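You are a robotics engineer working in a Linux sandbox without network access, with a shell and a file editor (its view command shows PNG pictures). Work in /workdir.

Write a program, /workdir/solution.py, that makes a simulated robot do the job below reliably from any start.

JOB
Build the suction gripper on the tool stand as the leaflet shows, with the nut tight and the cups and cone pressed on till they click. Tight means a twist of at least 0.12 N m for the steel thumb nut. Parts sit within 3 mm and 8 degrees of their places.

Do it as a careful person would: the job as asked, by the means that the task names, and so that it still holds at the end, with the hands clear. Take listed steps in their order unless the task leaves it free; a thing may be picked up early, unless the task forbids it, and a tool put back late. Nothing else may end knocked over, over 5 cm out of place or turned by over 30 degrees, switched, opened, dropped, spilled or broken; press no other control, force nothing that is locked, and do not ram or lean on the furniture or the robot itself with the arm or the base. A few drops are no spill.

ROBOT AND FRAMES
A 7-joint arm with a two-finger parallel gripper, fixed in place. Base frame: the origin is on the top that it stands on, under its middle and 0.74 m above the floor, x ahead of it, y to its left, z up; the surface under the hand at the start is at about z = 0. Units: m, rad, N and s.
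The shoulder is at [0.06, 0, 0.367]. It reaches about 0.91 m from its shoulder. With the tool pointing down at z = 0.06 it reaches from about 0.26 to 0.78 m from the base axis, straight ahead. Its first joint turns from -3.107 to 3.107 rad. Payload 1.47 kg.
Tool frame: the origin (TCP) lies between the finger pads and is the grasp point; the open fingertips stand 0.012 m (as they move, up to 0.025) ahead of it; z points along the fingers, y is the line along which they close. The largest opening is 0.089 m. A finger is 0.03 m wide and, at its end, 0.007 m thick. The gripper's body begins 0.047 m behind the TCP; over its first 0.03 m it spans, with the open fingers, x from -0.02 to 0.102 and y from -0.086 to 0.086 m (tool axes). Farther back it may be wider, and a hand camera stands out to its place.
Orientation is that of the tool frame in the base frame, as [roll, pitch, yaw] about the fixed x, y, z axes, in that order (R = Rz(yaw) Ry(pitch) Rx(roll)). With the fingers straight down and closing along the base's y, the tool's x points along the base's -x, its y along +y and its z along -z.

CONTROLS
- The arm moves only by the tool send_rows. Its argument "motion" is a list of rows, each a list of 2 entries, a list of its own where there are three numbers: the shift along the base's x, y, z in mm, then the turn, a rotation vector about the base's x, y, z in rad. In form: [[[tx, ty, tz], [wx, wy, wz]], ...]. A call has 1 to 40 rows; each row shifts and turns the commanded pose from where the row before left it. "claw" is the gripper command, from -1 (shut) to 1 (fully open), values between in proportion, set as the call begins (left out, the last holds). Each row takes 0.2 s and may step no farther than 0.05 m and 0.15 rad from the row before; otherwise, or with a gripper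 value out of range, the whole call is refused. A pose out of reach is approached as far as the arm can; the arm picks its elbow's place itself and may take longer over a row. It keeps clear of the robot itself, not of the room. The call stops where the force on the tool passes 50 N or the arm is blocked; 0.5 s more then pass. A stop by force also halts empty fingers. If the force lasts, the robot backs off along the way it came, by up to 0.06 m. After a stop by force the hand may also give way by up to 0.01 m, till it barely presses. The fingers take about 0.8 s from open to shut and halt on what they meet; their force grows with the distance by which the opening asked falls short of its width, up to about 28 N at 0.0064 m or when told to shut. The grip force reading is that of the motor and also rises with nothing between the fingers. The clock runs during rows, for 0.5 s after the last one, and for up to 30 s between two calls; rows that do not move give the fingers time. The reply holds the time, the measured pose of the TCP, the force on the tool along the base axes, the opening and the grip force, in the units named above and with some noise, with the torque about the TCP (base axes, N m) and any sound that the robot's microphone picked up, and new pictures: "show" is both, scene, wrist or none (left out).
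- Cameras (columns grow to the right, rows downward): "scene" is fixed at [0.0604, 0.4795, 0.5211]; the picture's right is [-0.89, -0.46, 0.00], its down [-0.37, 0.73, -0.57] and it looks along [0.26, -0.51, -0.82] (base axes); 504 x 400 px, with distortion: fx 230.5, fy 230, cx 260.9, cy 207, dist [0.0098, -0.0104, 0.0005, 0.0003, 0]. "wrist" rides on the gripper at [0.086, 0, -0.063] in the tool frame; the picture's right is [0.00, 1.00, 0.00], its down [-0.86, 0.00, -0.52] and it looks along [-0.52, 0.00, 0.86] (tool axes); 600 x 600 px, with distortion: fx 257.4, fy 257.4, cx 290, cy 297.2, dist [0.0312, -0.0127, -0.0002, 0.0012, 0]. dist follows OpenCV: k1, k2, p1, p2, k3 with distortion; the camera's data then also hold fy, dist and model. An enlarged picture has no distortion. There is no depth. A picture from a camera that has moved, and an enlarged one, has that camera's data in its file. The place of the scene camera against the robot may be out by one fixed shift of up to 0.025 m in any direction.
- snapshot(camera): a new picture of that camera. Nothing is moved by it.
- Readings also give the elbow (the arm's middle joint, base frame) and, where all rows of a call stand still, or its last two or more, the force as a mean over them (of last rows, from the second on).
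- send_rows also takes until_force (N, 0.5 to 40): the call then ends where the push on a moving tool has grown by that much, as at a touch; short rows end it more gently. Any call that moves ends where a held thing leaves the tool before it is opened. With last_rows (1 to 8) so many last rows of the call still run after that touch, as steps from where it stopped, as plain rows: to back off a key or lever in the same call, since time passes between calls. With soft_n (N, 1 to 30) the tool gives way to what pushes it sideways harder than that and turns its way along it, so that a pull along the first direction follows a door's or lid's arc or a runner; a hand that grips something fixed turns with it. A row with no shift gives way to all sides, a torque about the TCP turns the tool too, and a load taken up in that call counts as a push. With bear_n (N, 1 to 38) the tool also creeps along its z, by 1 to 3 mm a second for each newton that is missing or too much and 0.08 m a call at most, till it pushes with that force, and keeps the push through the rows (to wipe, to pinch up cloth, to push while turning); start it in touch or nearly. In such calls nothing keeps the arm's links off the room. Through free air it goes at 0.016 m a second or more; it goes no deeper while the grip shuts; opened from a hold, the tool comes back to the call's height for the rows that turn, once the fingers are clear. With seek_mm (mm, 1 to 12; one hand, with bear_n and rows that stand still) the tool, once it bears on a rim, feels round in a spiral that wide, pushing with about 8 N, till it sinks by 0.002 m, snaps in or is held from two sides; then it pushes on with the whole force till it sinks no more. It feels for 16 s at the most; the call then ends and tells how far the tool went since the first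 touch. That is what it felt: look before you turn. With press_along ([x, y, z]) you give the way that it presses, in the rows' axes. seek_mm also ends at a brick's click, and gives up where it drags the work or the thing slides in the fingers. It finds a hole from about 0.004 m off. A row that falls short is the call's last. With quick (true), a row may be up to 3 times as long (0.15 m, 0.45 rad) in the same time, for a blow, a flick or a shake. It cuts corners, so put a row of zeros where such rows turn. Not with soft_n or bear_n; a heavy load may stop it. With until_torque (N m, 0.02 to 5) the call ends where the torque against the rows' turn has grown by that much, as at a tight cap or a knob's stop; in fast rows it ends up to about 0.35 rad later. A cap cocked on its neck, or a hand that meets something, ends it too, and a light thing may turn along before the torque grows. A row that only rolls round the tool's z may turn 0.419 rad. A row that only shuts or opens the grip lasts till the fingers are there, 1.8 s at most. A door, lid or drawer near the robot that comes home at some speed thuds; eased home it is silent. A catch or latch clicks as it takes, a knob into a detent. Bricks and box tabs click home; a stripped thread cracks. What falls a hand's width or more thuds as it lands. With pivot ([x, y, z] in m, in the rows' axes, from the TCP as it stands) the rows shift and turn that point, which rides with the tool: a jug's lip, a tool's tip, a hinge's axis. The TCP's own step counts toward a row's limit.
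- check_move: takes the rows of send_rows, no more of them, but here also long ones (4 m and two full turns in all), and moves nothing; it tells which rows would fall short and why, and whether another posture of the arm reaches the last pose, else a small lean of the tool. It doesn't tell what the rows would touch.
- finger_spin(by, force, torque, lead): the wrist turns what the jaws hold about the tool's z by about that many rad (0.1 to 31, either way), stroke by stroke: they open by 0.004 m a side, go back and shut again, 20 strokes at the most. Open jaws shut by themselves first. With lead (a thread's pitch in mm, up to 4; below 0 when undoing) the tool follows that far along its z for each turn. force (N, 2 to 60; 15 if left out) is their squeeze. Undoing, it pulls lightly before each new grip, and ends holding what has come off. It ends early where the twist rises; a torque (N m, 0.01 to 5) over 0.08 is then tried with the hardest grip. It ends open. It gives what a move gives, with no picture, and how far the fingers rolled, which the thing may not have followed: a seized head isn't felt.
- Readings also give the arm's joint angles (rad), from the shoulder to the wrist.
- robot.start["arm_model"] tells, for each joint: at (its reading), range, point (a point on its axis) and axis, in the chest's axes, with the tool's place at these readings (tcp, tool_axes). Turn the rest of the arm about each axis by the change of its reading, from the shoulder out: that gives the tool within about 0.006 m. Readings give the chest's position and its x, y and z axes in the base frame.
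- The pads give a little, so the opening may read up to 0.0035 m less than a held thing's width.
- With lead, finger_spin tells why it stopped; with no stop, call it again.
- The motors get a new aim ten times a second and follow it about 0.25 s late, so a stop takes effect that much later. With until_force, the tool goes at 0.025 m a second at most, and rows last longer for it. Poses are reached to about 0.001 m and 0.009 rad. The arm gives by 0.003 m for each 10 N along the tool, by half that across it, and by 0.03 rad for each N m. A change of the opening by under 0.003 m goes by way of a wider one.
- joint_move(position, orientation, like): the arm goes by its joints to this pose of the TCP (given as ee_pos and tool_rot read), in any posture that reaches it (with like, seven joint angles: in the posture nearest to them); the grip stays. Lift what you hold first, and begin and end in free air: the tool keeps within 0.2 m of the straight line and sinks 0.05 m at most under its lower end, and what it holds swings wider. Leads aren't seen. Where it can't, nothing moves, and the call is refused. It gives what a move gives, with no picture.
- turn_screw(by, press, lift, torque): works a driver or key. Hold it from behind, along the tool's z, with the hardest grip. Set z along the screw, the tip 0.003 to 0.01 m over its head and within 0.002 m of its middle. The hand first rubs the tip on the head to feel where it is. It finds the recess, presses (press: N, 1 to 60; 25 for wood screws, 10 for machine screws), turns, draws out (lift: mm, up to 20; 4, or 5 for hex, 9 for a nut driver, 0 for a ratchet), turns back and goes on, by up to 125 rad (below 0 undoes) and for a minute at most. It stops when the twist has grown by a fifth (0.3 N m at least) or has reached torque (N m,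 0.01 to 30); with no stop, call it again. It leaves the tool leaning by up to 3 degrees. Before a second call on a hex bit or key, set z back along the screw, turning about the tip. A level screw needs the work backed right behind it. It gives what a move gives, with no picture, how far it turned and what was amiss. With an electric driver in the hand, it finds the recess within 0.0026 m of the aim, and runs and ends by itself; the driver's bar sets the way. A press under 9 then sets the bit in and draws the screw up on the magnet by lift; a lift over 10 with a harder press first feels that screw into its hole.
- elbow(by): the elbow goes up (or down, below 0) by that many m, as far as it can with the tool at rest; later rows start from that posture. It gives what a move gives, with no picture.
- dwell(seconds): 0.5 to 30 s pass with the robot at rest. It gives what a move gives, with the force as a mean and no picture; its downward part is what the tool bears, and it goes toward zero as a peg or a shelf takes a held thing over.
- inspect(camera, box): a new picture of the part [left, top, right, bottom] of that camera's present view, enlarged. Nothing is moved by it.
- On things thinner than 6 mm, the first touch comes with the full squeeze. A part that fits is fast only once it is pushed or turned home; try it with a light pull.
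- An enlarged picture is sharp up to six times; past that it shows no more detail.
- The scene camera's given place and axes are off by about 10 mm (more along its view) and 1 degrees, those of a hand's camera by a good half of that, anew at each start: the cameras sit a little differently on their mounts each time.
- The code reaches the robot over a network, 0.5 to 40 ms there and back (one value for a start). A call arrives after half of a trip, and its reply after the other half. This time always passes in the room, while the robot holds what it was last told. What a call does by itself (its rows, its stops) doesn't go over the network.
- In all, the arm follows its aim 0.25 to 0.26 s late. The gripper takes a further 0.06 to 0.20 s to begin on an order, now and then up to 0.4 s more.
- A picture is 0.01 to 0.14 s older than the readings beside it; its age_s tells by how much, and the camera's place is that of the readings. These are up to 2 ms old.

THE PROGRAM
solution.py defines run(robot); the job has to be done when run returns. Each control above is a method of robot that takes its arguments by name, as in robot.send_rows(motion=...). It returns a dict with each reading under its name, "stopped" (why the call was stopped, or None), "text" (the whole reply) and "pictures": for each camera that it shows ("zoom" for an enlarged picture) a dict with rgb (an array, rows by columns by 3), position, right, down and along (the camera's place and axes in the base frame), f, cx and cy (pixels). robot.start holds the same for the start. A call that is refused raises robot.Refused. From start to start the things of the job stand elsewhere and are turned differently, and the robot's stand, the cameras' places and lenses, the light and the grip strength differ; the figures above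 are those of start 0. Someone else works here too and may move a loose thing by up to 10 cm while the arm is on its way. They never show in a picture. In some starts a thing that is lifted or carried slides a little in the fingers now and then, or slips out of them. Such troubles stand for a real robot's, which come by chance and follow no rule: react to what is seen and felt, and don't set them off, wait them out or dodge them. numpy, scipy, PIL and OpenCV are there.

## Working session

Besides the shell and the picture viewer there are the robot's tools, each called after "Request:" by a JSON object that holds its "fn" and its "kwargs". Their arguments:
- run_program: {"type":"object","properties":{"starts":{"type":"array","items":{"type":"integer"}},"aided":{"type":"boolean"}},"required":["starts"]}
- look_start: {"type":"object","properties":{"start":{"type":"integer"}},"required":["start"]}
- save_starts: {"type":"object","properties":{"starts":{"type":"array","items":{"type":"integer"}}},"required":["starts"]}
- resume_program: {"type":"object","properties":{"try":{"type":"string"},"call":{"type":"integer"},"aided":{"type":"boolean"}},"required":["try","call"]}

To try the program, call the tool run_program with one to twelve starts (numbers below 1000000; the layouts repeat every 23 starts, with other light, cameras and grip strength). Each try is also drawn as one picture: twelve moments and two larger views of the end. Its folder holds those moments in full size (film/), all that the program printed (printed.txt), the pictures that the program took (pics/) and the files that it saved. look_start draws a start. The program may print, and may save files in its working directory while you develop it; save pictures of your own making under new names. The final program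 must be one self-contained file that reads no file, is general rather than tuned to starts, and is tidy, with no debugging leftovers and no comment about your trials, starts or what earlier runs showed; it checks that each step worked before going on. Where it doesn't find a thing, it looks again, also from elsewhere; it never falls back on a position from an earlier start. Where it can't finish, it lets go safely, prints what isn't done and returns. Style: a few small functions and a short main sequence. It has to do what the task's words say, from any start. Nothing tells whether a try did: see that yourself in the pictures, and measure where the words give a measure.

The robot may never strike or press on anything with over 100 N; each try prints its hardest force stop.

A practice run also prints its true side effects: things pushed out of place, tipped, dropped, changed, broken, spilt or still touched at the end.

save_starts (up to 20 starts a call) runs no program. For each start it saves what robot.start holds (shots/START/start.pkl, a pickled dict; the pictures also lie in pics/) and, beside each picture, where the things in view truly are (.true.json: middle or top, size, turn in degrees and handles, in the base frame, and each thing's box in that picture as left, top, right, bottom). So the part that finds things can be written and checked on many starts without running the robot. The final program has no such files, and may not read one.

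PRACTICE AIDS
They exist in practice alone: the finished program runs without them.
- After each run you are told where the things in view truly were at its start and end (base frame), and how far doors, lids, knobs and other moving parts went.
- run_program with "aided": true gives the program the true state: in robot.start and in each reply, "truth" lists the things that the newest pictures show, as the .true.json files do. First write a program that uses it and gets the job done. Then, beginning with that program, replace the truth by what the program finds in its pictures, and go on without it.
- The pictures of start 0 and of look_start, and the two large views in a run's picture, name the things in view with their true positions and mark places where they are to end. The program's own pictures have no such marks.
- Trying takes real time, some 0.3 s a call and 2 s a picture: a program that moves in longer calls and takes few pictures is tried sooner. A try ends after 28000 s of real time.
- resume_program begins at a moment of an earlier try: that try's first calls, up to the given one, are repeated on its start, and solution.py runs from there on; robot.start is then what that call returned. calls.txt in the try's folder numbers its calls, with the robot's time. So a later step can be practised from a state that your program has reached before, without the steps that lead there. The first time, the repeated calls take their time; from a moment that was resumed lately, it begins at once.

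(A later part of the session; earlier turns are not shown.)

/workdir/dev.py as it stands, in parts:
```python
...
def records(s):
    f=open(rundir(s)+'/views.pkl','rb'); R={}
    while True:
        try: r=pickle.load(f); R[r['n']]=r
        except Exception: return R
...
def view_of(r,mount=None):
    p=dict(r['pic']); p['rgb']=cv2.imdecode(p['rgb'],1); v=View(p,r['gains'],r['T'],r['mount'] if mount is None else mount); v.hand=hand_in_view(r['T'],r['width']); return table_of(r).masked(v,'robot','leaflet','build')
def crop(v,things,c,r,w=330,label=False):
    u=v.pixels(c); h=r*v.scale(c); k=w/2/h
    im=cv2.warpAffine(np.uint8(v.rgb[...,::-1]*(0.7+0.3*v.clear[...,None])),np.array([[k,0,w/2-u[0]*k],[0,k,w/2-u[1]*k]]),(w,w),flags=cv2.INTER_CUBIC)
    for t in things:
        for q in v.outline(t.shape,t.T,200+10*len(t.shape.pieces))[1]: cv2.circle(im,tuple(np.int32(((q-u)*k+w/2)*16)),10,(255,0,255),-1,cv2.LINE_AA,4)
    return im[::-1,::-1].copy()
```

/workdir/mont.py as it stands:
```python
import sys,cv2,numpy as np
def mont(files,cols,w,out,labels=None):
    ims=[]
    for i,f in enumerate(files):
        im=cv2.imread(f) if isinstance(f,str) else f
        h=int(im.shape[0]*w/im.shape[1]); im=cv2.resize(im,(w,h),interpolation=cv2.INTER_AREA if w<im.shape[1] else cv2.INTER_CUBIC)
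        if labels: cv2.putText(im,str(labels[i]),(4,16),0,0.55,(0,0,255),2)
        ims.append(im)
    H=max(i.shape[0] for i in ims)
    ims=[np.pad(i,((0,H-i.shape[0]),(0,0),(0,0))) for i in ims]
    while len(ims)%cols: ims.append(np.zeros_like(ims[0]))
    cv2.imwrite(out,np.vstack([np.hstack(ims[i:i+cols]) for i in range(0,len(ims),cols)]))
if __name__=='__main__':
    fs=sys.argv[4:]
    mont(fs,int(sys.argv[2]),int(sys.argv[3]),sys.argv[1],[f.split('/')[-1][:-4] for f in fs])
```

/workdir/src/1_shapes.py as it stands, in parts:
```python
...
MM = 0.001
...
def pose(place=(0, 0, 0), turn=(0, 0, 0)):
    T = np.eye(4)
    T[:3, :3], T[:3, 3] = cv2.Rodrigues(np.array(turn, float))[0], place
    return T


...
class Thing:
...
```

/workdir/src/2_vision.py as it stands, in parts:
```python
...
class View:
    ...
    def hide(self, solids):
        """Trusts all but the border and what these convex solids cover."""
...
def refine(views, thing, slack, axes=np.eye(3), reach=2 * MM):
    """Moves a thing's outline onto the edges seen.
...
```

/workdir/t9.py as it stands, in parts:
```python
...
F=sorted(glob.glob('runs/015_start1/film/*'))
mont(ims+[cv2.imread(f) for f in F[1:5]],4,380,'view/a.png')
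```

View /workdir/runs/017_start3/film.png

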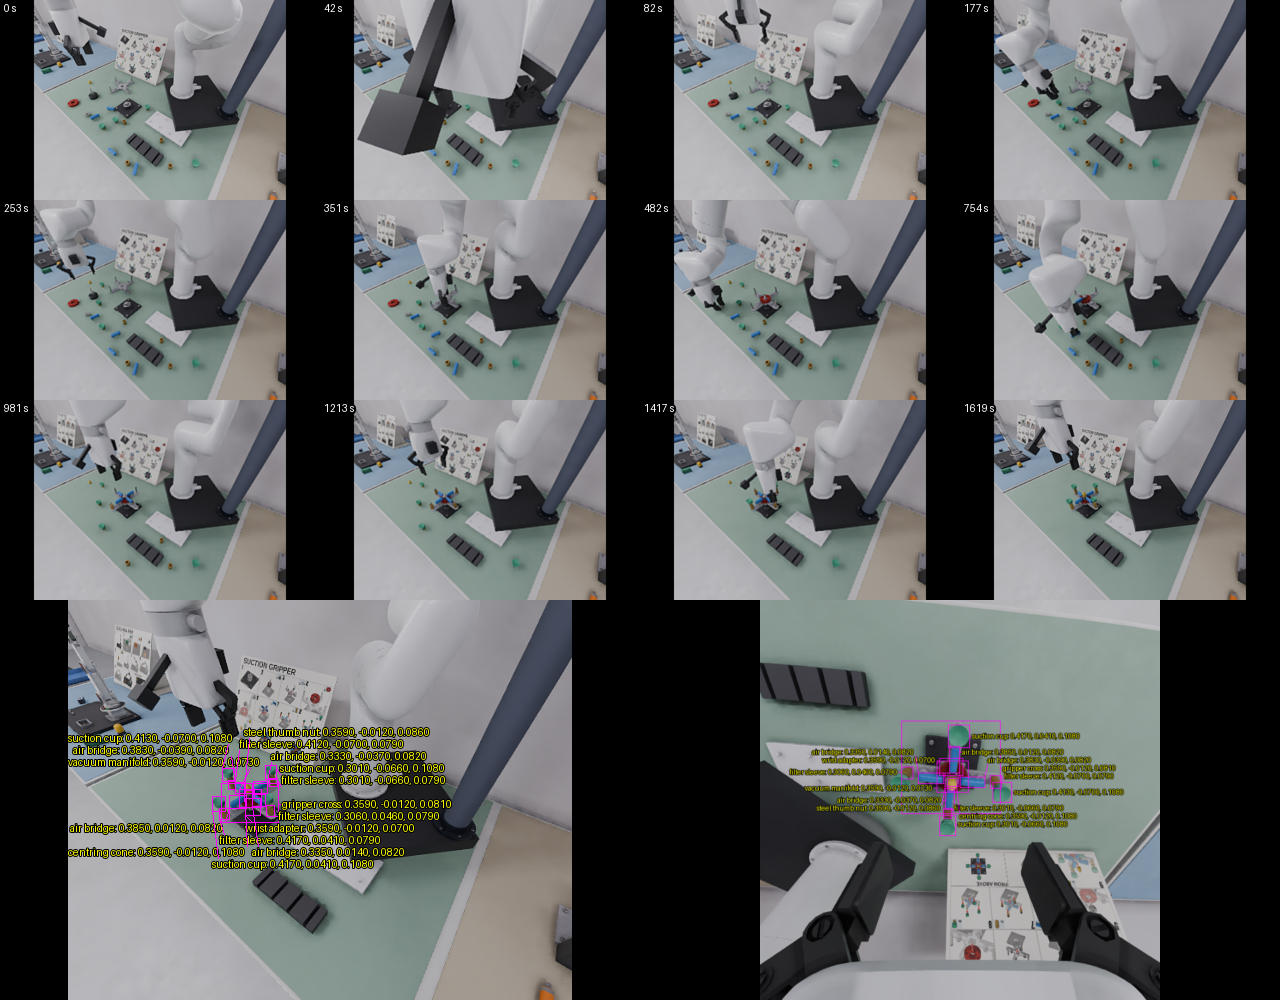

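```bash
cd /workdir; grep -h calibrated runs/017_*/log.txt; grep -m1 tare runs/017_start3/log.txt; grep -h END runs/017_*/log.txt;  grep -E "held|SETBACK|STEP|!" runs/017_start5/log.txt | cut -c1-230 | sed 's/Step(kind=//; s/, entry.*//'
```

```text
calibrated stand(245.2 -262.5 22.5 y-0.3 l0.0 s0.00) [  0.5459   0.0481 -11.8951] [-4.467  -2.2027  2.6733] [0.88, 0.82, 0.83, 0.83, 0.9]
calibrated stand(244.9 -312.6 22.5 y0.4 l0.0 s0.00) [-0.2509 -9.6075 -4.7908] [-6.5211 -5.3633 -0.9002] [0.8, 0.82, 0.71, 0.87, 0.84]
calibrated stand(358.9 -12.3 22.5 y45.1 l0.0 s0.00) [ 8.5974 -3.5086 -4.9031] [-2.3335  4.6759  0.8954] [0.87, 0.82, 0.87, 0.82, 0.89]
calibrated stand(358.8 -12.6 22.5 y45.4 l0.0 s0.00) [-5.3428  2.3044  1.0517] [-4.0334 -1.0201 -0.1177] [0.84, 0.8, 0.85, 0.81, 0.84]
    tare [-0.08  0.06 -1.51] ['stopped', 'text', 'clock', 'ee_pos', 'tool_rot', 'wrist_force', 'mean force', 'wrist_torque', 'grip_width', 'finger_force', 'joint angles', 'elbow', "joints allow a turn about the tool's z of", 'chest position', 'chest axes', 'truth', 'pictures']
END real 2321
END real 1325
END real 2133
END real 2263
    held sleeve(520.6 23.2 63.3 y12.7 l0.3 s0.00) firm [-0.6 -0.2 -0.2 | -0.0 -0.0 0.7] 0.54 slid [0.5 -0.2 -1.5 | -0.0 0.9 1.4] 0.59  true [-0.4 0.2 0.6] tilt 0
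    held bridge(600.1 -40.4 61.8 y85.7 l0.2 s0.00) firm [-0.6 -0.1 0.0 | 0.0 0.0 -0.3] 0.77 slid [-0.7 -0.1 0.1 | 0.0 0.8 -0.4] 0.78  true [-0.2 -0.3 -0.2] tilt 1
    held cup(477.1 100.4 63.1 y43.2 l0.3 s0.00) firm [-0.3 -0.4 -0.1 | 1.7 -0.0 -0.1] 0.75 slid [0.5 -0.4 -1.2 | 1.8 -0.5 -0.2] 0.81  true [0.0 -0.6 0.1] tilt 2
    held cup(439.9 -297.8 67.1 y11.1 l108.2 s0.00) firm [-0.4 -0.0 -0.1 | -0.0 -0.0 -0.0] 0.55 slid [0.1 -0.0 -0.9 | 0.0 -1.1 0.0] 0.59  true [-0.0 0.1 0.2] tilt 108
    held cup(538.4 -43.1 60.3 y15.5 l0.1 s0.00) firm [-0.4 -0.1 -0.1 | 0.3 -0.1 -0.1] 0.70 slid [0.3 -0.0 -1.0 | 0.3 -0.6 -0.0] 0.74  true [-0.4 -0.1 0.3] tilt 0
STEP 'adapter'
    held adapter(359.8 -12.6 100.4 y45.4 l0.1 s0.00) firm [-0.3 0.1 -0.3 | 0.0 -0.0 0.2] 0.52 slid [-0.3 0.1 -1.1 | 0.0 1.6 0.0] 0.61 SLID true [-0.8 0.3 0.4] tilt 0
    held adapter(360.3 -13.7 85.9 y45.4 l0.0 s0.00) firm [0.0 -0.0 -0.0 | -0.0 0.0 -0.2] 0.57 slid [-0.1 -0.0 -0.0 | -0.0 0.2 -0.2] 0.57  true [-0.3 0.3 0.9] tilt 2
STEP 'cross'
    held cross(361.7 -14.3 143.5 y45.7 l0.4 s0.00) firm [-0.5 0.1 -0.4 | 0.0 -0.2 -0.3] 0.44 slid [0.7 0.2 -1.7 | 0.0 -0.2 -0.4] 0.51  true [-0.6 -0.3 0.6] tilt 0
    held cross(360.0 -13.6 110.0 y45.5 l0.3 s0.00) firm [0.5 0.1 -0.4 | 0.0 -0.1 -0.0] 0.47 slid [1.2 0.1 -1.3 | 0.0 0.1 -0.0] 0.50  true [0.0 0.4 0.0] tilt 0
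STEP 'manifold'
    held manifold(358.2 -14.0 126.2 y45.2 l0.1 s0.00) firm [0.8 0.1 -0.9 | -0.0 -0.4 -0.1] 0.84 slid [1.2 0.1 -1.3 | -0.1 -0.3 -0.1] 0.87  true [-0.2 0.1 0.2] tilt 0
    held manifold(358.4 -12.1 92.1 y45.3 l0.1 s0.00) firm [0.3 -0.0 -0.3 | -0.0 -0.1 0.0] 0.86 slid [0.5 0.0 -0.5 | -0.0 0.1 -0.0] 0.86  true [-0.4 0.1 1.1] tilt 0
STEP 'nut'
    held nut(499.7 -141.5 54.5 y2.2 l0.2 s0.00) firm [-0.1 0.0 -0.1 | 0.0 -0.0 0.1] 0.63 slid [0.7 0.0 -1.0 | 0.0 -0.5 0.1] 0.66  true [0.3 0.4 0.6] tilt 0
    held nut(357.7 -9.5 128.5 y17.6 l0.1 s0.00) firm [-0.4 -0.0 -0.1 | 0.0 -0.1 0.1] 0.72 slid [0.3 0.0 -1.0 | 0.0 -0.6 0.1] 0.75  true [0.3 0.5 -0.5] tilt 0
    held nut(359.6 -9.8 120.3 y17.4 l0.1 s0.00) firm [0.1 0.0 -0.1 | 0.0 -0.1 0.0] 0.72 slid [0.7 0.0 -0.8 | 0.0 -0.5 0.0] 0.74  true [0.4 0.2 0.3] tilt 0
   ! finger_spin 777.5 [0.3594, -0.0121, 0.1105] [ 0.34 -0.19  0.24]  the twist at the wrist rose to the torque asked for
STEP 'bridge'
    held bridge(381.7 17.2 132.2 y46.5 l0.1 s0.00) firm [-0.3 -0.2 -0.0 | -0.0 0.0 0.5] 0.59 slid [1.7 -0.5 12.6 | -0.4 34.7 1.3] 0.59  true [0.1 0.3 0.2] tilt 0
    held bridge(383.3 15.6 99.6 y46.6 l0.1 s0.00) firm [-0.1 0.1 0.0 | -0.0 0.0 -0.1] 0.55 slid [1.8 -0.4 14.2 | -0.1 37.6 0.5] 0.58  true [0.7 0.3 -0.4] tilt 0
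STEP 'bridge'
    held bridge(335.3 -38.6 132.2 y-134.2 l0.2 s0.00) firm [-1.4 -0.0 -0.0 | -0.0 0.0 -0.0] 0.56 slid [0.8 -0.6 12.9 | -0.5 35.9 1.4] 0.61  true [-0.5 0.1 -0.8] tilt 1
    held bridge(335.2 -37.6 100.0 y-134.2 l0.2 s0.00) firm [-0.0 -0.1 0.0 | -0.0 0.0 0.3] 0.53 slid [3.0 -0.4 15.0 | -0.2 41.8 0.6] 0.56  true [0.3 -0.5 -0.1] tilt 1
STEP 'bridge'
    held bridge(481.5 -137.6 62.9 y71.3 l0.1 s0.00) firm [-1.1 -0.2 -0.0 | 0.0 0.0 -0.5] 0.68 slid [-0.6 -0.2 -0.4 | -0.0 2.8 -0.6] 0.71  true [0.6 0.3 -0.2] tilt 0
    held bridge(335.5 11.6 133.2 y135.7 l0.2 s0.00) firm [-0.5 -0.2 0.0 | -0.0 0.0 0.0] 0.59 slid [3.4 -0.5 13.8 | -0.2 42.3 0.8] 0.63  true [0.1 -0.6 0.2] tilt 0
    held bridge(334.9 12.1 99.6 y135.7 l0.2 s0.00) firm [0.0 0.0 0.1 | -0.0 -0.0 -0.3] 0.60 slid [-2.9 -0.0 3.0 | -0.1 -5.2 -0.4] 0.63  true [0.2 -0.0 -0.4] tilt 0
STEP 'bridge'
    held bridge(384.9 -38.8 136.1 y-44.3 l0.3 s0.00) firm [-0.5 -0.0 -0.0 | 0.0 0.0 -0.6] 0.61 slid [-1.6 -0.1 1.1 | -0.1 -1.9 -0.5] 0.60  true [0.2 0.0 0.2] tilt 1
    held bridge(384.0 -38.1 100.8 y-44.2 l0.3 s0.00) firm [-0.3 -0.1 0.0 | -0.0 0.0 0.2] 0.59 slid [-0.6 -0.1 0.4 | -0.0 -0.3 0.2] 0.59  true [0.6 0.6 -0.2] tilt 1
STEP 'sleeve'
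    held sleeve(414.7 43.0 130.2 y-23.0 l0.3 s0.00) firm [-0.4 0.1 -0.0 | -0.0 0.1 -0.0] 0.71 slid [-1.1 0.1 0.7 | -0.0 2.2 0.0] 0.73  true [0.3 0.1 0.2] tilt 1
    held sleeve(414.3 43.2 125.0 y-23.0 l0.3 s0.00) firm [-0.1 -0.0 0.0 | -0.0 0.0 -0.0] 0.71 slid [-1.1 -0.1 1.2 | 0.0 2.3 0.0] 0.73  true [0.7 0.3 -0.0] tilt 0
STEP 'sleeve'
    held sleeve(301.7 -69.9 133.3 y-15.7 l0.2 s0.00) firm [-0.5 -0.1 -0.0 | 0.0 0.1 0.1] 0.71 slid [-0.9 -0.1 0.5 | 0.0 1.2 0.1] 0.72  true [0.3 0.1 0.3] tilt 1
    held sleeve(301.2 -66.1 125.4 y-15.8 l0.1 s0.00) firm [-0.0 0.0 0.0 | 0.0 0.0 0.0] 0.70 slid [-0.9 -0.0 0.9 | 0.1 1.7 -0.1] 0.72  true [0.7 -0.3 0.4] tilt 1
STEP 'sleeve'
    held sleeve(302.6 43.4 131.8 y50.3 l0.1 s0.00) firm [-1.6 -0.0 -0.2 | -0.0 0.1 -0.0] 0.71 slid [-1.4 -0.0 -0.4 | -0.0 1.8 -0.1] 0.74  true [0.3 0.5 -1.2] tilt 0
    held sleeve(304.4 44.1 125.8 y50.3 l0.2 s0.00) firm [0.1 -0.0 -0.1 | -0.0 0.1 -0.1] 0.74 slid [0.2 -0.0 -0.2 | -0.0 1.6 -0.1] 0.76  true [1.5 0.4 -1.3] tilt 0
STEP 'sleeve'
    held sleeve(413.6 -69.8 136.1 y-70.8 l0.2 s0.00) firm [-0.1 -0.1 -0.1 | 0.0 0.1 -0.1] 0.68 slid [-0.1 -0.1 -0.1 | 0.0 1.3 -0.2] 0.70  true [0.4 0.2 0.1] tilt 0
    held sleeve(413.2 -69.6 128.1 y-70.7 l0.3 s0.00) firm [0.0 0.0 -0.1 | 0.0 0.1 -0.1] 0.72 slid [-0.4 0.0 0.4 | 0.0 1.5 -0.0] 0.73  true [0.8 0.3 0.1] tilt 0
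STEP 'cup'
    held cup(412.1 42.3 135.8 y-13.0 l0.3 s0.00) firm [-0.2 -0.0 -0.1 | 0.0 -0.0 -0.0] 0.76 slid [0.4 0.0 -1.0 | 0.0 -0.3 0.0] 0.79  true False
    held cup(413.0 44.4 129.2 y-12.9 l0.4 s0.00) firm [0.1 0.0 -0.1 | 0.1 -0.0 -0.0] 0.76 slid [0.7 0.0 -0.8 | 0.1 -0.4 0.0] 0.79  true False
   ! send_rows 1442.6 [0.4157, 0.0457, 0.1457] [0.08 0.92 3.76] heard: snap None
STEP 'cup'
    held cup(302.8 -67.6 135.6 y-25.9 l0.4 s0.00) firm [-0.9 -0.7 -0.1 | 2.6 -0.1 -0.1] 0.66 slid [-0.3 -0.6 -1.0 | 2.5 -0.8 -0.1] 0.70  true [0.0 -0.6 -0.4] tilt 2
    held cup(303.7 -68.3 129.5 y-25.8 l0.5 s0.00) firm [0.1 -0.0 -0.1 | 0.2 -0.0 -0.1] 0.67 slid [0.9 0.0 -1.1 | 0.1 -0.6 0.0] 0.70  true [0.2 -0.4 0.5] tilt 1
   ! send_rows 1537.2 [0.3044, -0.0689, 0.1467] [-0.67 -0.51  2.56] heard: snap None
STEP 'cup'
   ! send_rows 1569.5 [0.5407, -0.0405, 0.0964] [1.07 0.49 0.54]  stopped in row 5: the held thing left the tool; the commanded pose is now the measured one
SETBACK the part slipped out of the fingers
STEP 'cup'
    held cup(480.1 -197.7 65.3 y92.9 l0.1 s0.00) firm [0.1 -0.0 -0.1 | -0.1 0.0 -0.1] 0.90 slid [3.1 -0.0 1.1 | 0.2 14.7 0.1] 0.92  true [-1.1 0.3 0.7] tilt 1
   ! send_rows 1602.2 [0.4624, -0.2004, 0.0328] [-0.43  0.69  0.64]  stopped in row 6: the force on the tool changed by as much as was asked; the commanded pose now lies on the row's line, as far along as the tool got
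SETBACK the cup's seat cannot be reached
    held cup(500.1 -99.7 66.1 y17.3 l0.4 s0.00) firm [-0.6 0.1 -0.1 | -0.2 -0.0 -0.0] 0.69 slid [0.2 0.2 -1.1 | -0.3 -0.6 -0.0] 0.73  true [-0.1 0.3 0.1] tilt 0
STEP 'cup'
SETBACK the cup's seat cannot be reached
    held cup(521.5 -60.2 66.1 y12.4 l0.1 s0.00) firm [0.0 -0.1 -0.1 | 0.5 -0.1 -0.0] 0.54 slid [0.8 -0.1 -1.2 | 0.5 -0.7 0.0] 0.59  true [0.5 -0.3 0.1] tilt 1
   ! send_rows 1678.5 [0.5225, -0.0623, 0.0543] [-2.03 -0.51  4.34]  stopped in row 2: the force on the tool passed its limit at 57 N (the readings are from after the stop); the commanded pose is now the measured one
    held cup(519.2 -59.3 62.7 y12.3 l0.3 s0.00) firm [0.1 -0.0 -0.1 | 0.0 -0.1 -0.0] 0.56 slid [0.9 0.0 -1.1 | -0.0 -0.6 -0.0] 0.60  true [0.8 -0.4 0.7] tilt 0
   ! send_rows 1685.5 [0.5209, -0.0617, 0.054] [-1.83 -0.41  3.64]  stopped in row 2: the force on the tool passed its limit at 53 N (the readings are from after the stop); the commanded pose is now the measured one
```

```bash
cd /workdir && sed -n '/1537.2/,$p' runs/017_start5/log.txt | cut -c1-250 | head -50; echo; grep -vE "^      |pic|elbow|tare|base|build" runs/017_start17/log.txt | cut -c1-260 | head -24
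```

```text
   ! send_rows 1537.2 [0.3044, -0.0689, 0.1467] [-0.67 -0.51  2.56] heard: snap None
      press 92.9 [-0.7 -0.5  2.6]
   [pic 148 t=1543 real=2085 q=[-0.2, -0.4, 0.1, 2.7, 0.0, 0.9, 0.8]]
   [pic 149 t=1548 real=2089 q=[0.1, -0.4, -0.1, 2.7, -0.0, 0.9, -0.8]]
  build build(359.6 -11.4 78.6 y46.3 l0.0 s0.00) [0.3 0.1 0.7 | 0.0 0.0 0.1] 0.73
  sight cup ['[0.0 -0.1 0.6 | 0.5 -0.1 -0.1] 0.73', '[0.0 -0.1 0.6 | 0.5 -0.1 -0.0] 0.73'] [-0.5 0.4 -0.6] tilt 0
STEP Step(kind='cup', entry=106, release=99, height=94, push=1.2, radius=79, side=1)
   [pic 150 t=1551 real=2094 q=[0.1, 0.4, -0.1, 2.1, 0.1, 0.6, -0.9]]
   [pic 151 t=1555 real=2098 q=[0.3, 0.4, -0.4, 2.1, 0.3, 0.7, 0.7]]
  study [ 0.5399 -0.0406  0.015 ] [cup(540.5 -40.4 15.7 y1.0 l0.7 s0.71)]
     -> [cup(540.3 -40.3 15.0 y1.9 l0.0 s0.68)]
   [pic 152 t=1558 real=2102 q=[0.2, 0.5, -0.2, 2.2, 0.2, 0.5, -0.1]]
  grip cup(540.3 -40.3 15.0 y1.9 l0.0 s0.68) cup(540.5 -40.4 15.0 y1.9 l0.0 s0.70) [-0.0837  0.482   0.0373  0.      0.     -0.0586] [0. 0. 1.] [-0.      0.      0.0224] ([0.54, -0.04, 0.015], -21.0, 0)
   ! send_rows 1569.5 [0.5407, -0.0405, 0.0964] [1.07 0.49 0.54]  stopped in row 5: the held thing left the tool; the commanded pose is now the measured one
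SETBACK the part slipped out of the fingers
STEP Step(kind='cup', entry=106, release=99, height=94, push=1.2, radius=79, side=1)
   [pic 153 t=1576 real=2120 q=[-0.1, 0.5, -0.6, 2.1, 0.4, 0.7, 0.6]]
   [pic 154 t=1580 real=2126 q=[-0.4, 0.4, -0.3, 2.1, 0.2, 0.7, -1.0]]
  study [ 0.44  -0.3    0.018] [cup(434.6 -294.2 11.8 y51.0 l82.0 s0.74), cone(426.5 -287.6 11.0 y2.4 l1.1 s0.38)]
     -> [cup(434.6 -294.2 11.8 y51.0 l82.0 s0.74)]
   [pic 155 t=1585 real=2132 q=[-0.4, 0.9, -0.4, 1.5, 0.3, 1.3, -0.2]]
  grip cup(434.6 -294.2 11.8 y51.0 l82.0 s0.74) cup(435.6 -294.4 11.8 y51.1 l82.0 s0.82) [-0.666   0.4899  0.0317  0.0057 -0.5236 -0.0161] [0. 0. 1.] [-0.0019  0.      0.024 ] ([0.435, -0.294, 0.012], -125.0, 83)
   [pic 156 t=1598 real=2149 q=[-0.8, 0.4, 0.1, 2.5, 2.3, 0.7, -3.0]]
    held cup(480.1 -197.7 65.3 y92.9 l0.1 s0.00) firm [0.1 -0.0 -0.1 | -0.1 0.0 -0.1] 0.90 slid [3.1 -0.0 1.1 | 0.2 14.7 0.1] 0.92  true [-1.1 0.3 0.7] tilt 1
  put down cup(480.0 -200.0 15.1 y92.7 l0.0 s0.00) [-0.4639  0.4491  0.0317  0.4483  0.7938  0.5174] 0.0004
   ! send_rows 1602.2 [0.4624, -0.2004, 0.0328] [-0.43  0.69  0.64]  stopped in row 6: the force on the tool changed by as much as was asked; the commanded pose now lies on the row's line, as far along as the tool got
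   [pic 157 t=1608 real=2163 q=[-0.1, 0.3, -0.3, 2.2, 0.2, 0.6, -1.0]]
   [pic 158 t=1613 real=2169 q=[0.1, 0.4, -0.6, 2.2, 0.4, 0.7, 0.6]]
  study [ 0.48   -0.2     0.0151] [cup(480.9 -200.5 15.3 y5.8 l0.9 s0.69)]
     -> [cup(480.8 -200.4 14.9 y7.0 l0.0 s0.68)]
   [pic 159 t=1616 real=2174 q=[-0.1, 0.5, -0.4, 2.2, 0.3, 0.5, -0.3]]
  grip cup(480.8 -200.4 14.9 y7.0 l0.0 s0.68) cup(480.8 -200.4 14.9 y7.1 l0.0 s0.69) [-0.4445  0.4661  0.0372  0.     -0.      0.0438] [0. 0. 1.] [-0.      0.      0.0224] ([0.481, -0.2, 0.015], -53.0, 0)
SETBACK the cup's seat cannot be reached
   [pic 160 t=1629 real=2191 q=[0.1, 0.4, -0.3, 2.3, 0.3, 0.4, -0.2]]
    held cup(500.1 -99.7 66.1 y17.3 l0.4 s0.00) firm [-0.6 0.1 -0.1 | -0.2 -0.0 -0.0] 0.69 slid [0.2 0.2 -1.1 | -0.3 -0.6 -0.0] 0.73  true [-0.1 0.3 0.1] tilt 0
  put down cup(500.0 -100.0 15.1 y17.2 l0.1 s0.00) [-0.2236  0.4518  0.0375  0.0078  0.0049  0.0001] 0.0004
STEP Step(kind='cup', entry=106, release=99, height=94, push=1.2, radius=79, side=1)
   [pic 161 t=1643 real=2209 q=[0.3, -0.4, -0.3, 2.7, -0.1, 0.9, -0.7]]
   [pic 162 t=1648 real=2215 q=[-0.0, -0.4, -0.1, 2.6, -0.1, 0.9, 0.8]]
  build build(359.0 -12.2 78.6 y46.4 l0.0 s0.00) [-0.1 -0.1 0.4 | 0.0 0.0 0.0] 0.72
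  sight cup ['[-0.5 0.2 -1.0 | 0.6 -2.2 0.3] 0.10', '[-0.5 0.2 -1.0 | 0.6 -2.2 0.3] 0.10'] False
   [pic 163 t=1650 real=2219 q=[-0.1, 0.3, -0.2, 2.2, 0.1, 0.6, 0.8]]
   [pic 164 t=1655 real=2223 q=[-0.3, 0.3, 0.1, 2.3, -0.1, 0.6, -0.8]]
  study [ 0.5    -0.1     0.0151] [cup(499.7 -100.7 15.4 y3.4 l0.6 s0.67)]
     -> [cup(499.5 -100.6 14.9 y4.2 l0.0 s0.65)]
   [pic 165 t=1658 real=2227 q=[-0.2, 0.4, -0.0, 2.3, 0.0, 0.5, 0.0]]
  grip cup(499.5 -100.6 14.9 y4.2 l0.0 s0.65) cup(499.9 -100.6 14.9 y4.3 l0.0 s0.70) [-0.2251  0.4508  0.0372  0.      0.     -0.0499] [0. 0. 1.] [0.     0.     0.0224] ([0.5, -0.101, 0.015], -43.0, 0)
SETBACK the cup's seat cannot be reached
   [pic 166 t=1674 real=2244 q=[-0.1, 0.4, -0.0, 2.3, 0.0, 0.4, -0.0]]
    held cup(521.5 -60.2 66.1 y12.4 l0.1 s0.00) firm [0.0 -0.1 -0.1 | 0.5 -0.1 -0.0] 0.54 slid [0.8 -0.1 -1.2 | 0.5 -0.7 0.0] 0.59  true [0.5 -0.3 0.1] tilt 1

overview [-0.23 -0.84  0.47 -0.84  0.47  0.09 -0.23  0.09] [leaflet(-48.2 -586.0 134.1 y-180.0 l0.0 s0.72), leaflet(398.0 -386.2 140.4 y-179.4 l0.0 s0.34), leaflet(-77.6 -691.0 128.4 y167.7 l0.0 s0.31)]
overview [-0.24  0.12 -0.21 -0.85  0.48 -0.83  0.46  0.14] [leaflet(-47.6 -586.7 132.2 y-180.0 l0.0 s0.71), leaflet(-165.2 -197.5 140.7 y0.3 l0.0 s0.39), leaflet(397.6 -396.2 141.5 y-179.6 l0.0 s0.34)]
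calibrated stand(244.9 -312.6 22.5 y0.4 l0.0 s0.00) [-0.2509 -9.6075 -4.7908] [-6.5211 -5.3633 -0.9002] [0.8, 0.82, 0.71, 0.87, 0.84]
survey 9 [wall(-255.6 -7.1 500.0 y-178.4 l0.0 s0.00), stand(244.9 -312.6 22.5 y0.4 l0.0 s0.00), board(213.3 -58.1 8.3 y90.5 l0.0 s0.79), rest(337.0 -76.9 8.7 y96.8 l0.0 s0.81)] 
    {'cross': '0.79', 'adapter': '0.84', 'manifold': '0.92', 'bridge': '0.86 0.86 0.81 0.75/180', 'cup': '0.71 0.71 0.69 0.68', 'sleeve': '0.93 0.93 0.92 0.89', 'cone': '0.96', 'nut': '0.76 0.66/90 0.55/90 0.53/90 0.51/90 0.51/90 0.51/90 0.48/90 0.47/90'}
  study [ 0.0643 -0.1103  0.0119] []
     -> []
CLEAR [bridge(231.4 -220.2 13.0 y167.7 l0.0 s0.86), cup(157.0 -313.7 14.7 y4.8 l0.0 s0.69), cup(286.2 -286.7 24.8 y4.2 l0.0 s0.68)]
  study [ 0.2314 -0.2202  0.013 ] [bridge(234.1 -219.6 14.0 y168.4 l0.7 s0.82)]
     -> [bridge(234.0 -219.7 13.7 y168.3 l0.0 s0.80)]
  grip bridge(234.0 -219.7 13.7 y168.3 l0.0 s0.80) bridge(234.2 -219.6 13.7 y168.2 l0.0 s0.88) [-0.9008  0.2803  0.0375  0.     -0.      0.6973] [0. 0. 1.] [0.     0.     0.0238] ([0.234, -0.22, 0.014], -12.0, 0)
    held bridge(140.3 -440.1 63.3 y100.5 l0.2 s0.00) firm [-0.4 -0.4 0.0 | -0.0 0.0 1.2] 0.56 slid [-0.5 -0.4 0.2 | -0.0 0.3 1.2] 0.56  true [-0.1 0.2 0.3] tilt 0
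  put down bridge(140.0 -440.0 13.7 y100.5 l0.0 s0.00) [-1.392   0.4479  0.0381  0.002  -0.0024  0.0011] 0.0004
CLEAR [cup(157.0 -313.7 14.7 y4.8 l0.0 s0.69), cup(286.2 -286.7 24.8 y4.2 l0.0 s0.68)]
  study [ 0.157  -0.3137  0.0147] [cup(159.3 -312.2 15.2 y6.3 l0.6 s0.75), nut(99.7 -321.0 9.0 y-76.3 l89.6 s0.25)]
     -> [cup(159.3 -312.1 14.8 y7.3 l0.0 s0.75)]
  grip cup(159.3 -312.1 14.8 y7.3 l0.0 s0.75) cup(159.4 -312.2 14.8 y7.3 l0.0 s0.75) [-1.2626  0.3275  0.0382  0.      0.     -0.0068] [0. 0. 1.] [-0.      0.      0.0234] ([0.159, -0.312, 0.015], 122.0, 0)
    held cup(100.4 -520.5 65.9 y-6.0 l0.4 s0.00) firm [-0.7 -0.1 -0.1 | 0.8 -0.0 -0.1] 0.75 slid [0.2 -0.2 -1.2 | 0.8 -0.4 -0.0] 0.81  true [-0.4 -0.7 -0.1] tilt 1
  put down cup(100.0 -520.0 15.1 y-5.7 l0.0 s0.00) [-1.494   0.5217  0.0394 -0.0066  0.0027 -0.    ] 0.0004
   ! send_rows 187.4 [0.1003, -0.5203, 0.0393] [ 0.6 -1.2  0.8]  stopped in row 6: the force on the tool changed by as much as was asked; the commanded pose now lies on the row's line, as far along as the tool got
CLEAR [cup(286.2 -286.7 24.8 y4.2 l0.0 s0.68)]
  study [ 0.2862 -0.2867  0.0248] [cup(287.4 -287.7 25.5 y5.8 l0.3 s0.71), nut(258.0 -307.8 20.2 y-87.5 l88.4 s0.39), nut(237.8 -300.0 19.8 y2.6 l87.6 s0.38), nut(248.0 -325.8 23.6 y16.8 l89.5 s0.33), nut(239.6 -316.4 17.6 y2.3 l1.1 s0.24), nut(239.2 -315.7 18
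     -> [cup(287.3 -287.6 25.0 y6.6 l0.0 s0.68)]
  grip cup(287.3 -287.6 25.0 y6.6 l0.0 s0.68) cup(287.5 -287.6 25.0 y6.7 l0.0 s0.73) [-0.9019  0.3666  0.0474  0.     -0.      0.8433] [0. 0. 1.] [-0.      0.      0.0224] ([0.287, -0.288, 0.025], -111.0, 0)
```

```bash
cd /workdir && awk '/STEP.*side=3/{f=1} f' runs/017_start17/log.txt | grep -vE "^      |elbow|tare|base|build" | cut -c1-280 | head -42
```

```text
STEP Step(kind='bridge', entry=79, release=68, height=68, push=4, radius=36, side=3)
   [pic 81 t=800 real=1003 q=[-0.3, -0.1, 0.5, 2.8, 0.1, 0.4, -0.9]]
   [pic 82 t=805 real=1007 q=[-0.4, -0.2, 0.6, 2.8, 0.2, 0.4, 0.7]]
  study [0.3523 0.0457 0.013 ] [bridge(353.8 44.5 13.6 y155.3 l179.3 s0.81), cup(378.5 91.6 15.3 y5.2 l0.7 s0.78)]
     -> [cup(378.3 91.7 14.8 y6.0 l0.0 s0.75), bridge(353.8 44.5 13.6 y155.3 l179.3 s0.81)]
   [pic 83 t=808 real=1010 q=[-0.5, 0.1, 0.6, 2.8, -0.2, 0.2, 0.7]]
  grip bridge(353.8 44.5 13.6 y155.3 l179.3 s0.81) bridge(353.9 44.8 13.6 y155.4 l179.3 s0.87) [ 0.1509  0.2973  0.032  -0.0103 -0.0068 -0.5816] [0. 0. 1.] [0.     0.     0.0184] ([0.354, 0.045, 0.014], -25.0, 180)
   [pic 84 t=821 real=1021 q=[-0.4, 0.9, -0.2, 1.9, -1.5, 1.1, 2.7]]
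    held bridge(378.6 -440.2 74.6 y69.5 l108.9 s0.00) firm [-0.5 -0.3 -0.0 | 0.0 -0.0 1.2] 0.47 slid [-0.0 -0.4 -0.9 | 0.0 -1.7 1.3] 0.47  true [0.2 -0.3 -0.5] tilt 109
  put down bridge(380.0 -440.0 26.0 y69.9 l108.6 s0.00) [-0.9135  0.5364  0.0335 -1.1339  0.5222 -1.104 ] 0.0032717043742189877
   [pic 85 t=834 real=1030 q=[-1.3, 0.5, 0.3, 1.9, -0.2, 0.8, 1.0]]
   [pic 86 t=839 real=1035 q=[-1.2, 0.6, 0.3, 1.8, -0.2, 0.8, -0.7]]
  study [ 0.38  -0.44   0.026] [bridge(381.9 -428.5 10.9 y71.8 l2.6 s0.26), bridge(382.4 -425.3 15.3 y70.9 l176.9 s0.23)]
     -> []
   [pic 87 t=843 real=1038 q=[-1.1, 0.3, 0.2, 1.6, -0.1, 1.2, 0.0]]
   [pic 88 t=848 real=1042 q=[-1.6, -0.3, -0.3, 2.2, -0.1, 1.4, -0.7]]
   [pic 89 t=852 real=1046 q=[-2.1, -0.8, -0.2, 2.6, -0.2, 1.1, -0.6]]
   [pic 90 t=857 real=1049 q=[-1.4, 0.7, 0.2, 1.1, -0.1, 1.2, -0.7]]
   [pic 91 t=860 real=1051 q=[-1.4, 0.2, 0.2, 1.6, -0.0, 1.3, -0.7]]
   [pic 92 t=862 real=1053 q=[-1.3, -0.2, 0.4, 2.1, 0.1, 1.4, -0.8]]
   [pic 93 t=865 real=1055 q=[-1.3, 0.3, 0.3, 1.8, -0.2, 0.5, -0.7]]
   [pic 94 t=868 real=1057 q=[-1.1, 0.4, 0.4, 1.4, -0.1, 1.4, -0.7]]
   [pic 95 t=869 real=1059 q=[-1.2, 0.4, 0.4, 1.5, -0.2, 1.0, -0.7]]
   [pic 96 t=873 real=1062 q=[-0.8, 0.0, 0.6, 1.9, -0.0, 1.4, -0.8]]
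   [pic 97 t=878 real=1065 q=[-0.4, -0.3, 0.8, 2.1, 0.2, 1.4, -0.9]]
    {'cross': '', 'adapter': '', 'manifold': '', 'bridge': '', 'cup': '0.77 0.75 0.73 0.70', 'sleeve': '0.93 0.92 0.92 0.91', 'cone': '0.96', 'nut': ''}
   [pic 98 t=896 real=1081 q=[-1.8, -0.4, -0.2, 2.3, -0.1, 1.5, 0.8]]
   [pic 99 t=899 real=1085 q=[-1.8, -0.6, 0.1, 2.5, -0.4, 1.2, 1.6]]
   [pic 100 t=903 real=1090 q=[-1.5, 0.6, 0.2, 1.2, -0.1, 1.1, 0.8]]
   [pic 101 t=906 real=1093 q=[-1.6, 0.1, 0.3, 1.7, -0.0, 1.3, 0.8]]
   [pic 102 t=908 real=1096 q=[-1.3, -0.1, 0.5, 2.0, 0.0, 1.4, 0.7]]
   [pic 103 t=912 real=1099 q=[-1.4, 0.5, 0.4, 1.5, -0.2, 0.6, 0.9]]
   [pic 104 t=914 real=1102 q=[-1.2, 0.6, 0.4, 1.1, -0.2, 1.5, 0.9]]
   [pic 105 t=919 real=1108 q=[-0.7, -0.3, 0.9, 2.1, 0.2, 1.5, 0.5]]
    {'cross': '', 'adapter': '', 'manifold': '', 'bridge': '', 'cup': '0.88 0.82 0.71 0.69', 'sleeve': '0.92 0.92 0.91 0.87 0.47/90', 'cone': '0.97', 'nut': ''}
SETBACK no bridge was found
STEP Step(kind='bridge', entry=79, release=68, height=68, push=4, radius=36, side=3)
   [pic 106 t=936 real=1128 q=[-1.5, -0.3, -0.3, 2.2, -0.1, 1.4, -0.7]]
   [pic 107 t=940 real=1132 q=[-2.0, -0.8, -0.2, 2.6, -0.2, 1.1, -0.6]]
   [pic 108 t=946 real=1137 q=[-1.4, 0.7, 0.1, 1.1, -0.1, 1.2, -0.7]]
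   [pic 109 t=948 real=1140 q=[-1.3, 0.2, 0.2, 1.6, -0.0, 1.3, -0.8]]
   [pic 110 t=950 real=1144 q=[-1.2, -0.2, 0.4, 2.1, 0.1, 1.4, -0.8]]
```

```bash
cd /workdir && cat > show.py <<'E'
from dev import *
s=sys.argv[1]; R=records(int(s) if s.isdigit() else s); ims=[]
for k in sys.argv[2:]:
    r=R[int(k)]; v=view_of(r); im=np.uint8(v.rgb[::-1,::-1,::-1]).copy(); cv2.putText(im,k,(5,20),0,.6,(0,0,255),2); ims.append(im)
mont(ims,min(3,len(ims)),500,'view/a.png')
E
python3 show.py 17 84 85 86
```

```text
(no output)
```

View /workdir/view/a.png

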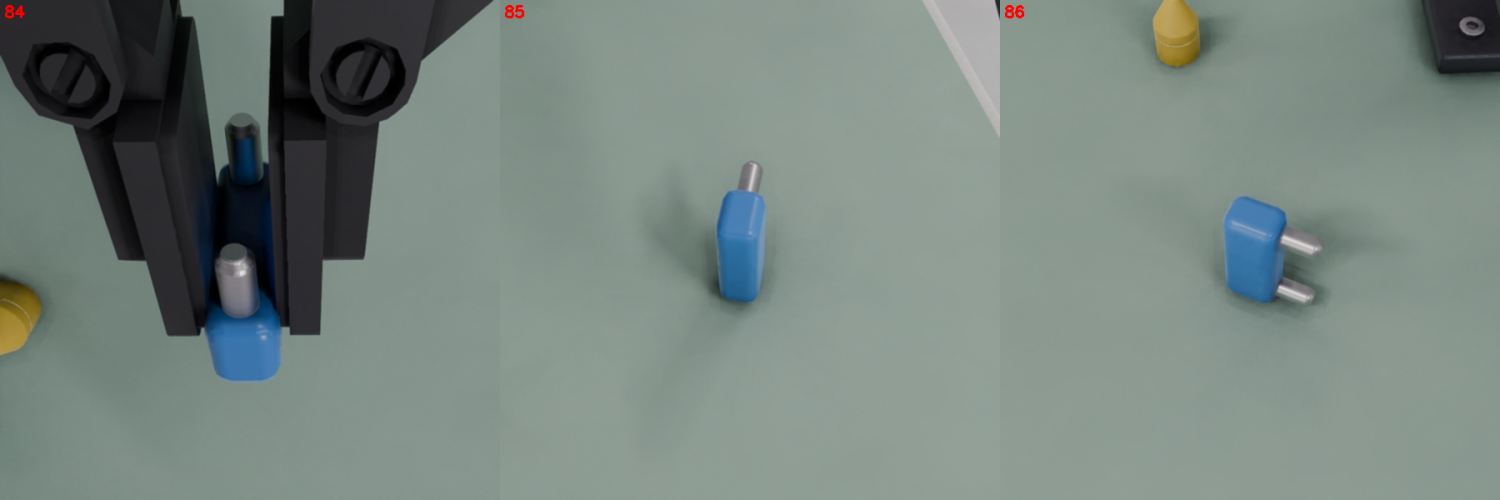

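```bash
cd /workdir && cat > t1.py <<'E'
from dev import *
ims=[]
R=records(5)
for k,r in R.items():
    if r['held'] and r['held'][0] in('bridge',) and len(ims)<8:
        v=view_of(r); v.hide([]); t=Thing(r['held'][0],r['T']@r['held'][1]); ax=r['T'][:3,:3]
        f=Thing(t.kind,pose(t.middle+ax@[1.7,-.5,12.6]*MM,ax[:,1]*np.radians(34.7))@pose(-t.middle)@t.T); f=refine([v],f,(5,1,5,.2,10,2),ax)
        for q in (t,f):
            im=crop(v,[q],t.middle,.03,450); cv2.putText(im,f'{k}',(5,20),0,.6,(0,0,255),2); ims.append(im)
mont(ims,4,450,'view/a.png')
E
python3 t1.py
```

```text
(no output)
```

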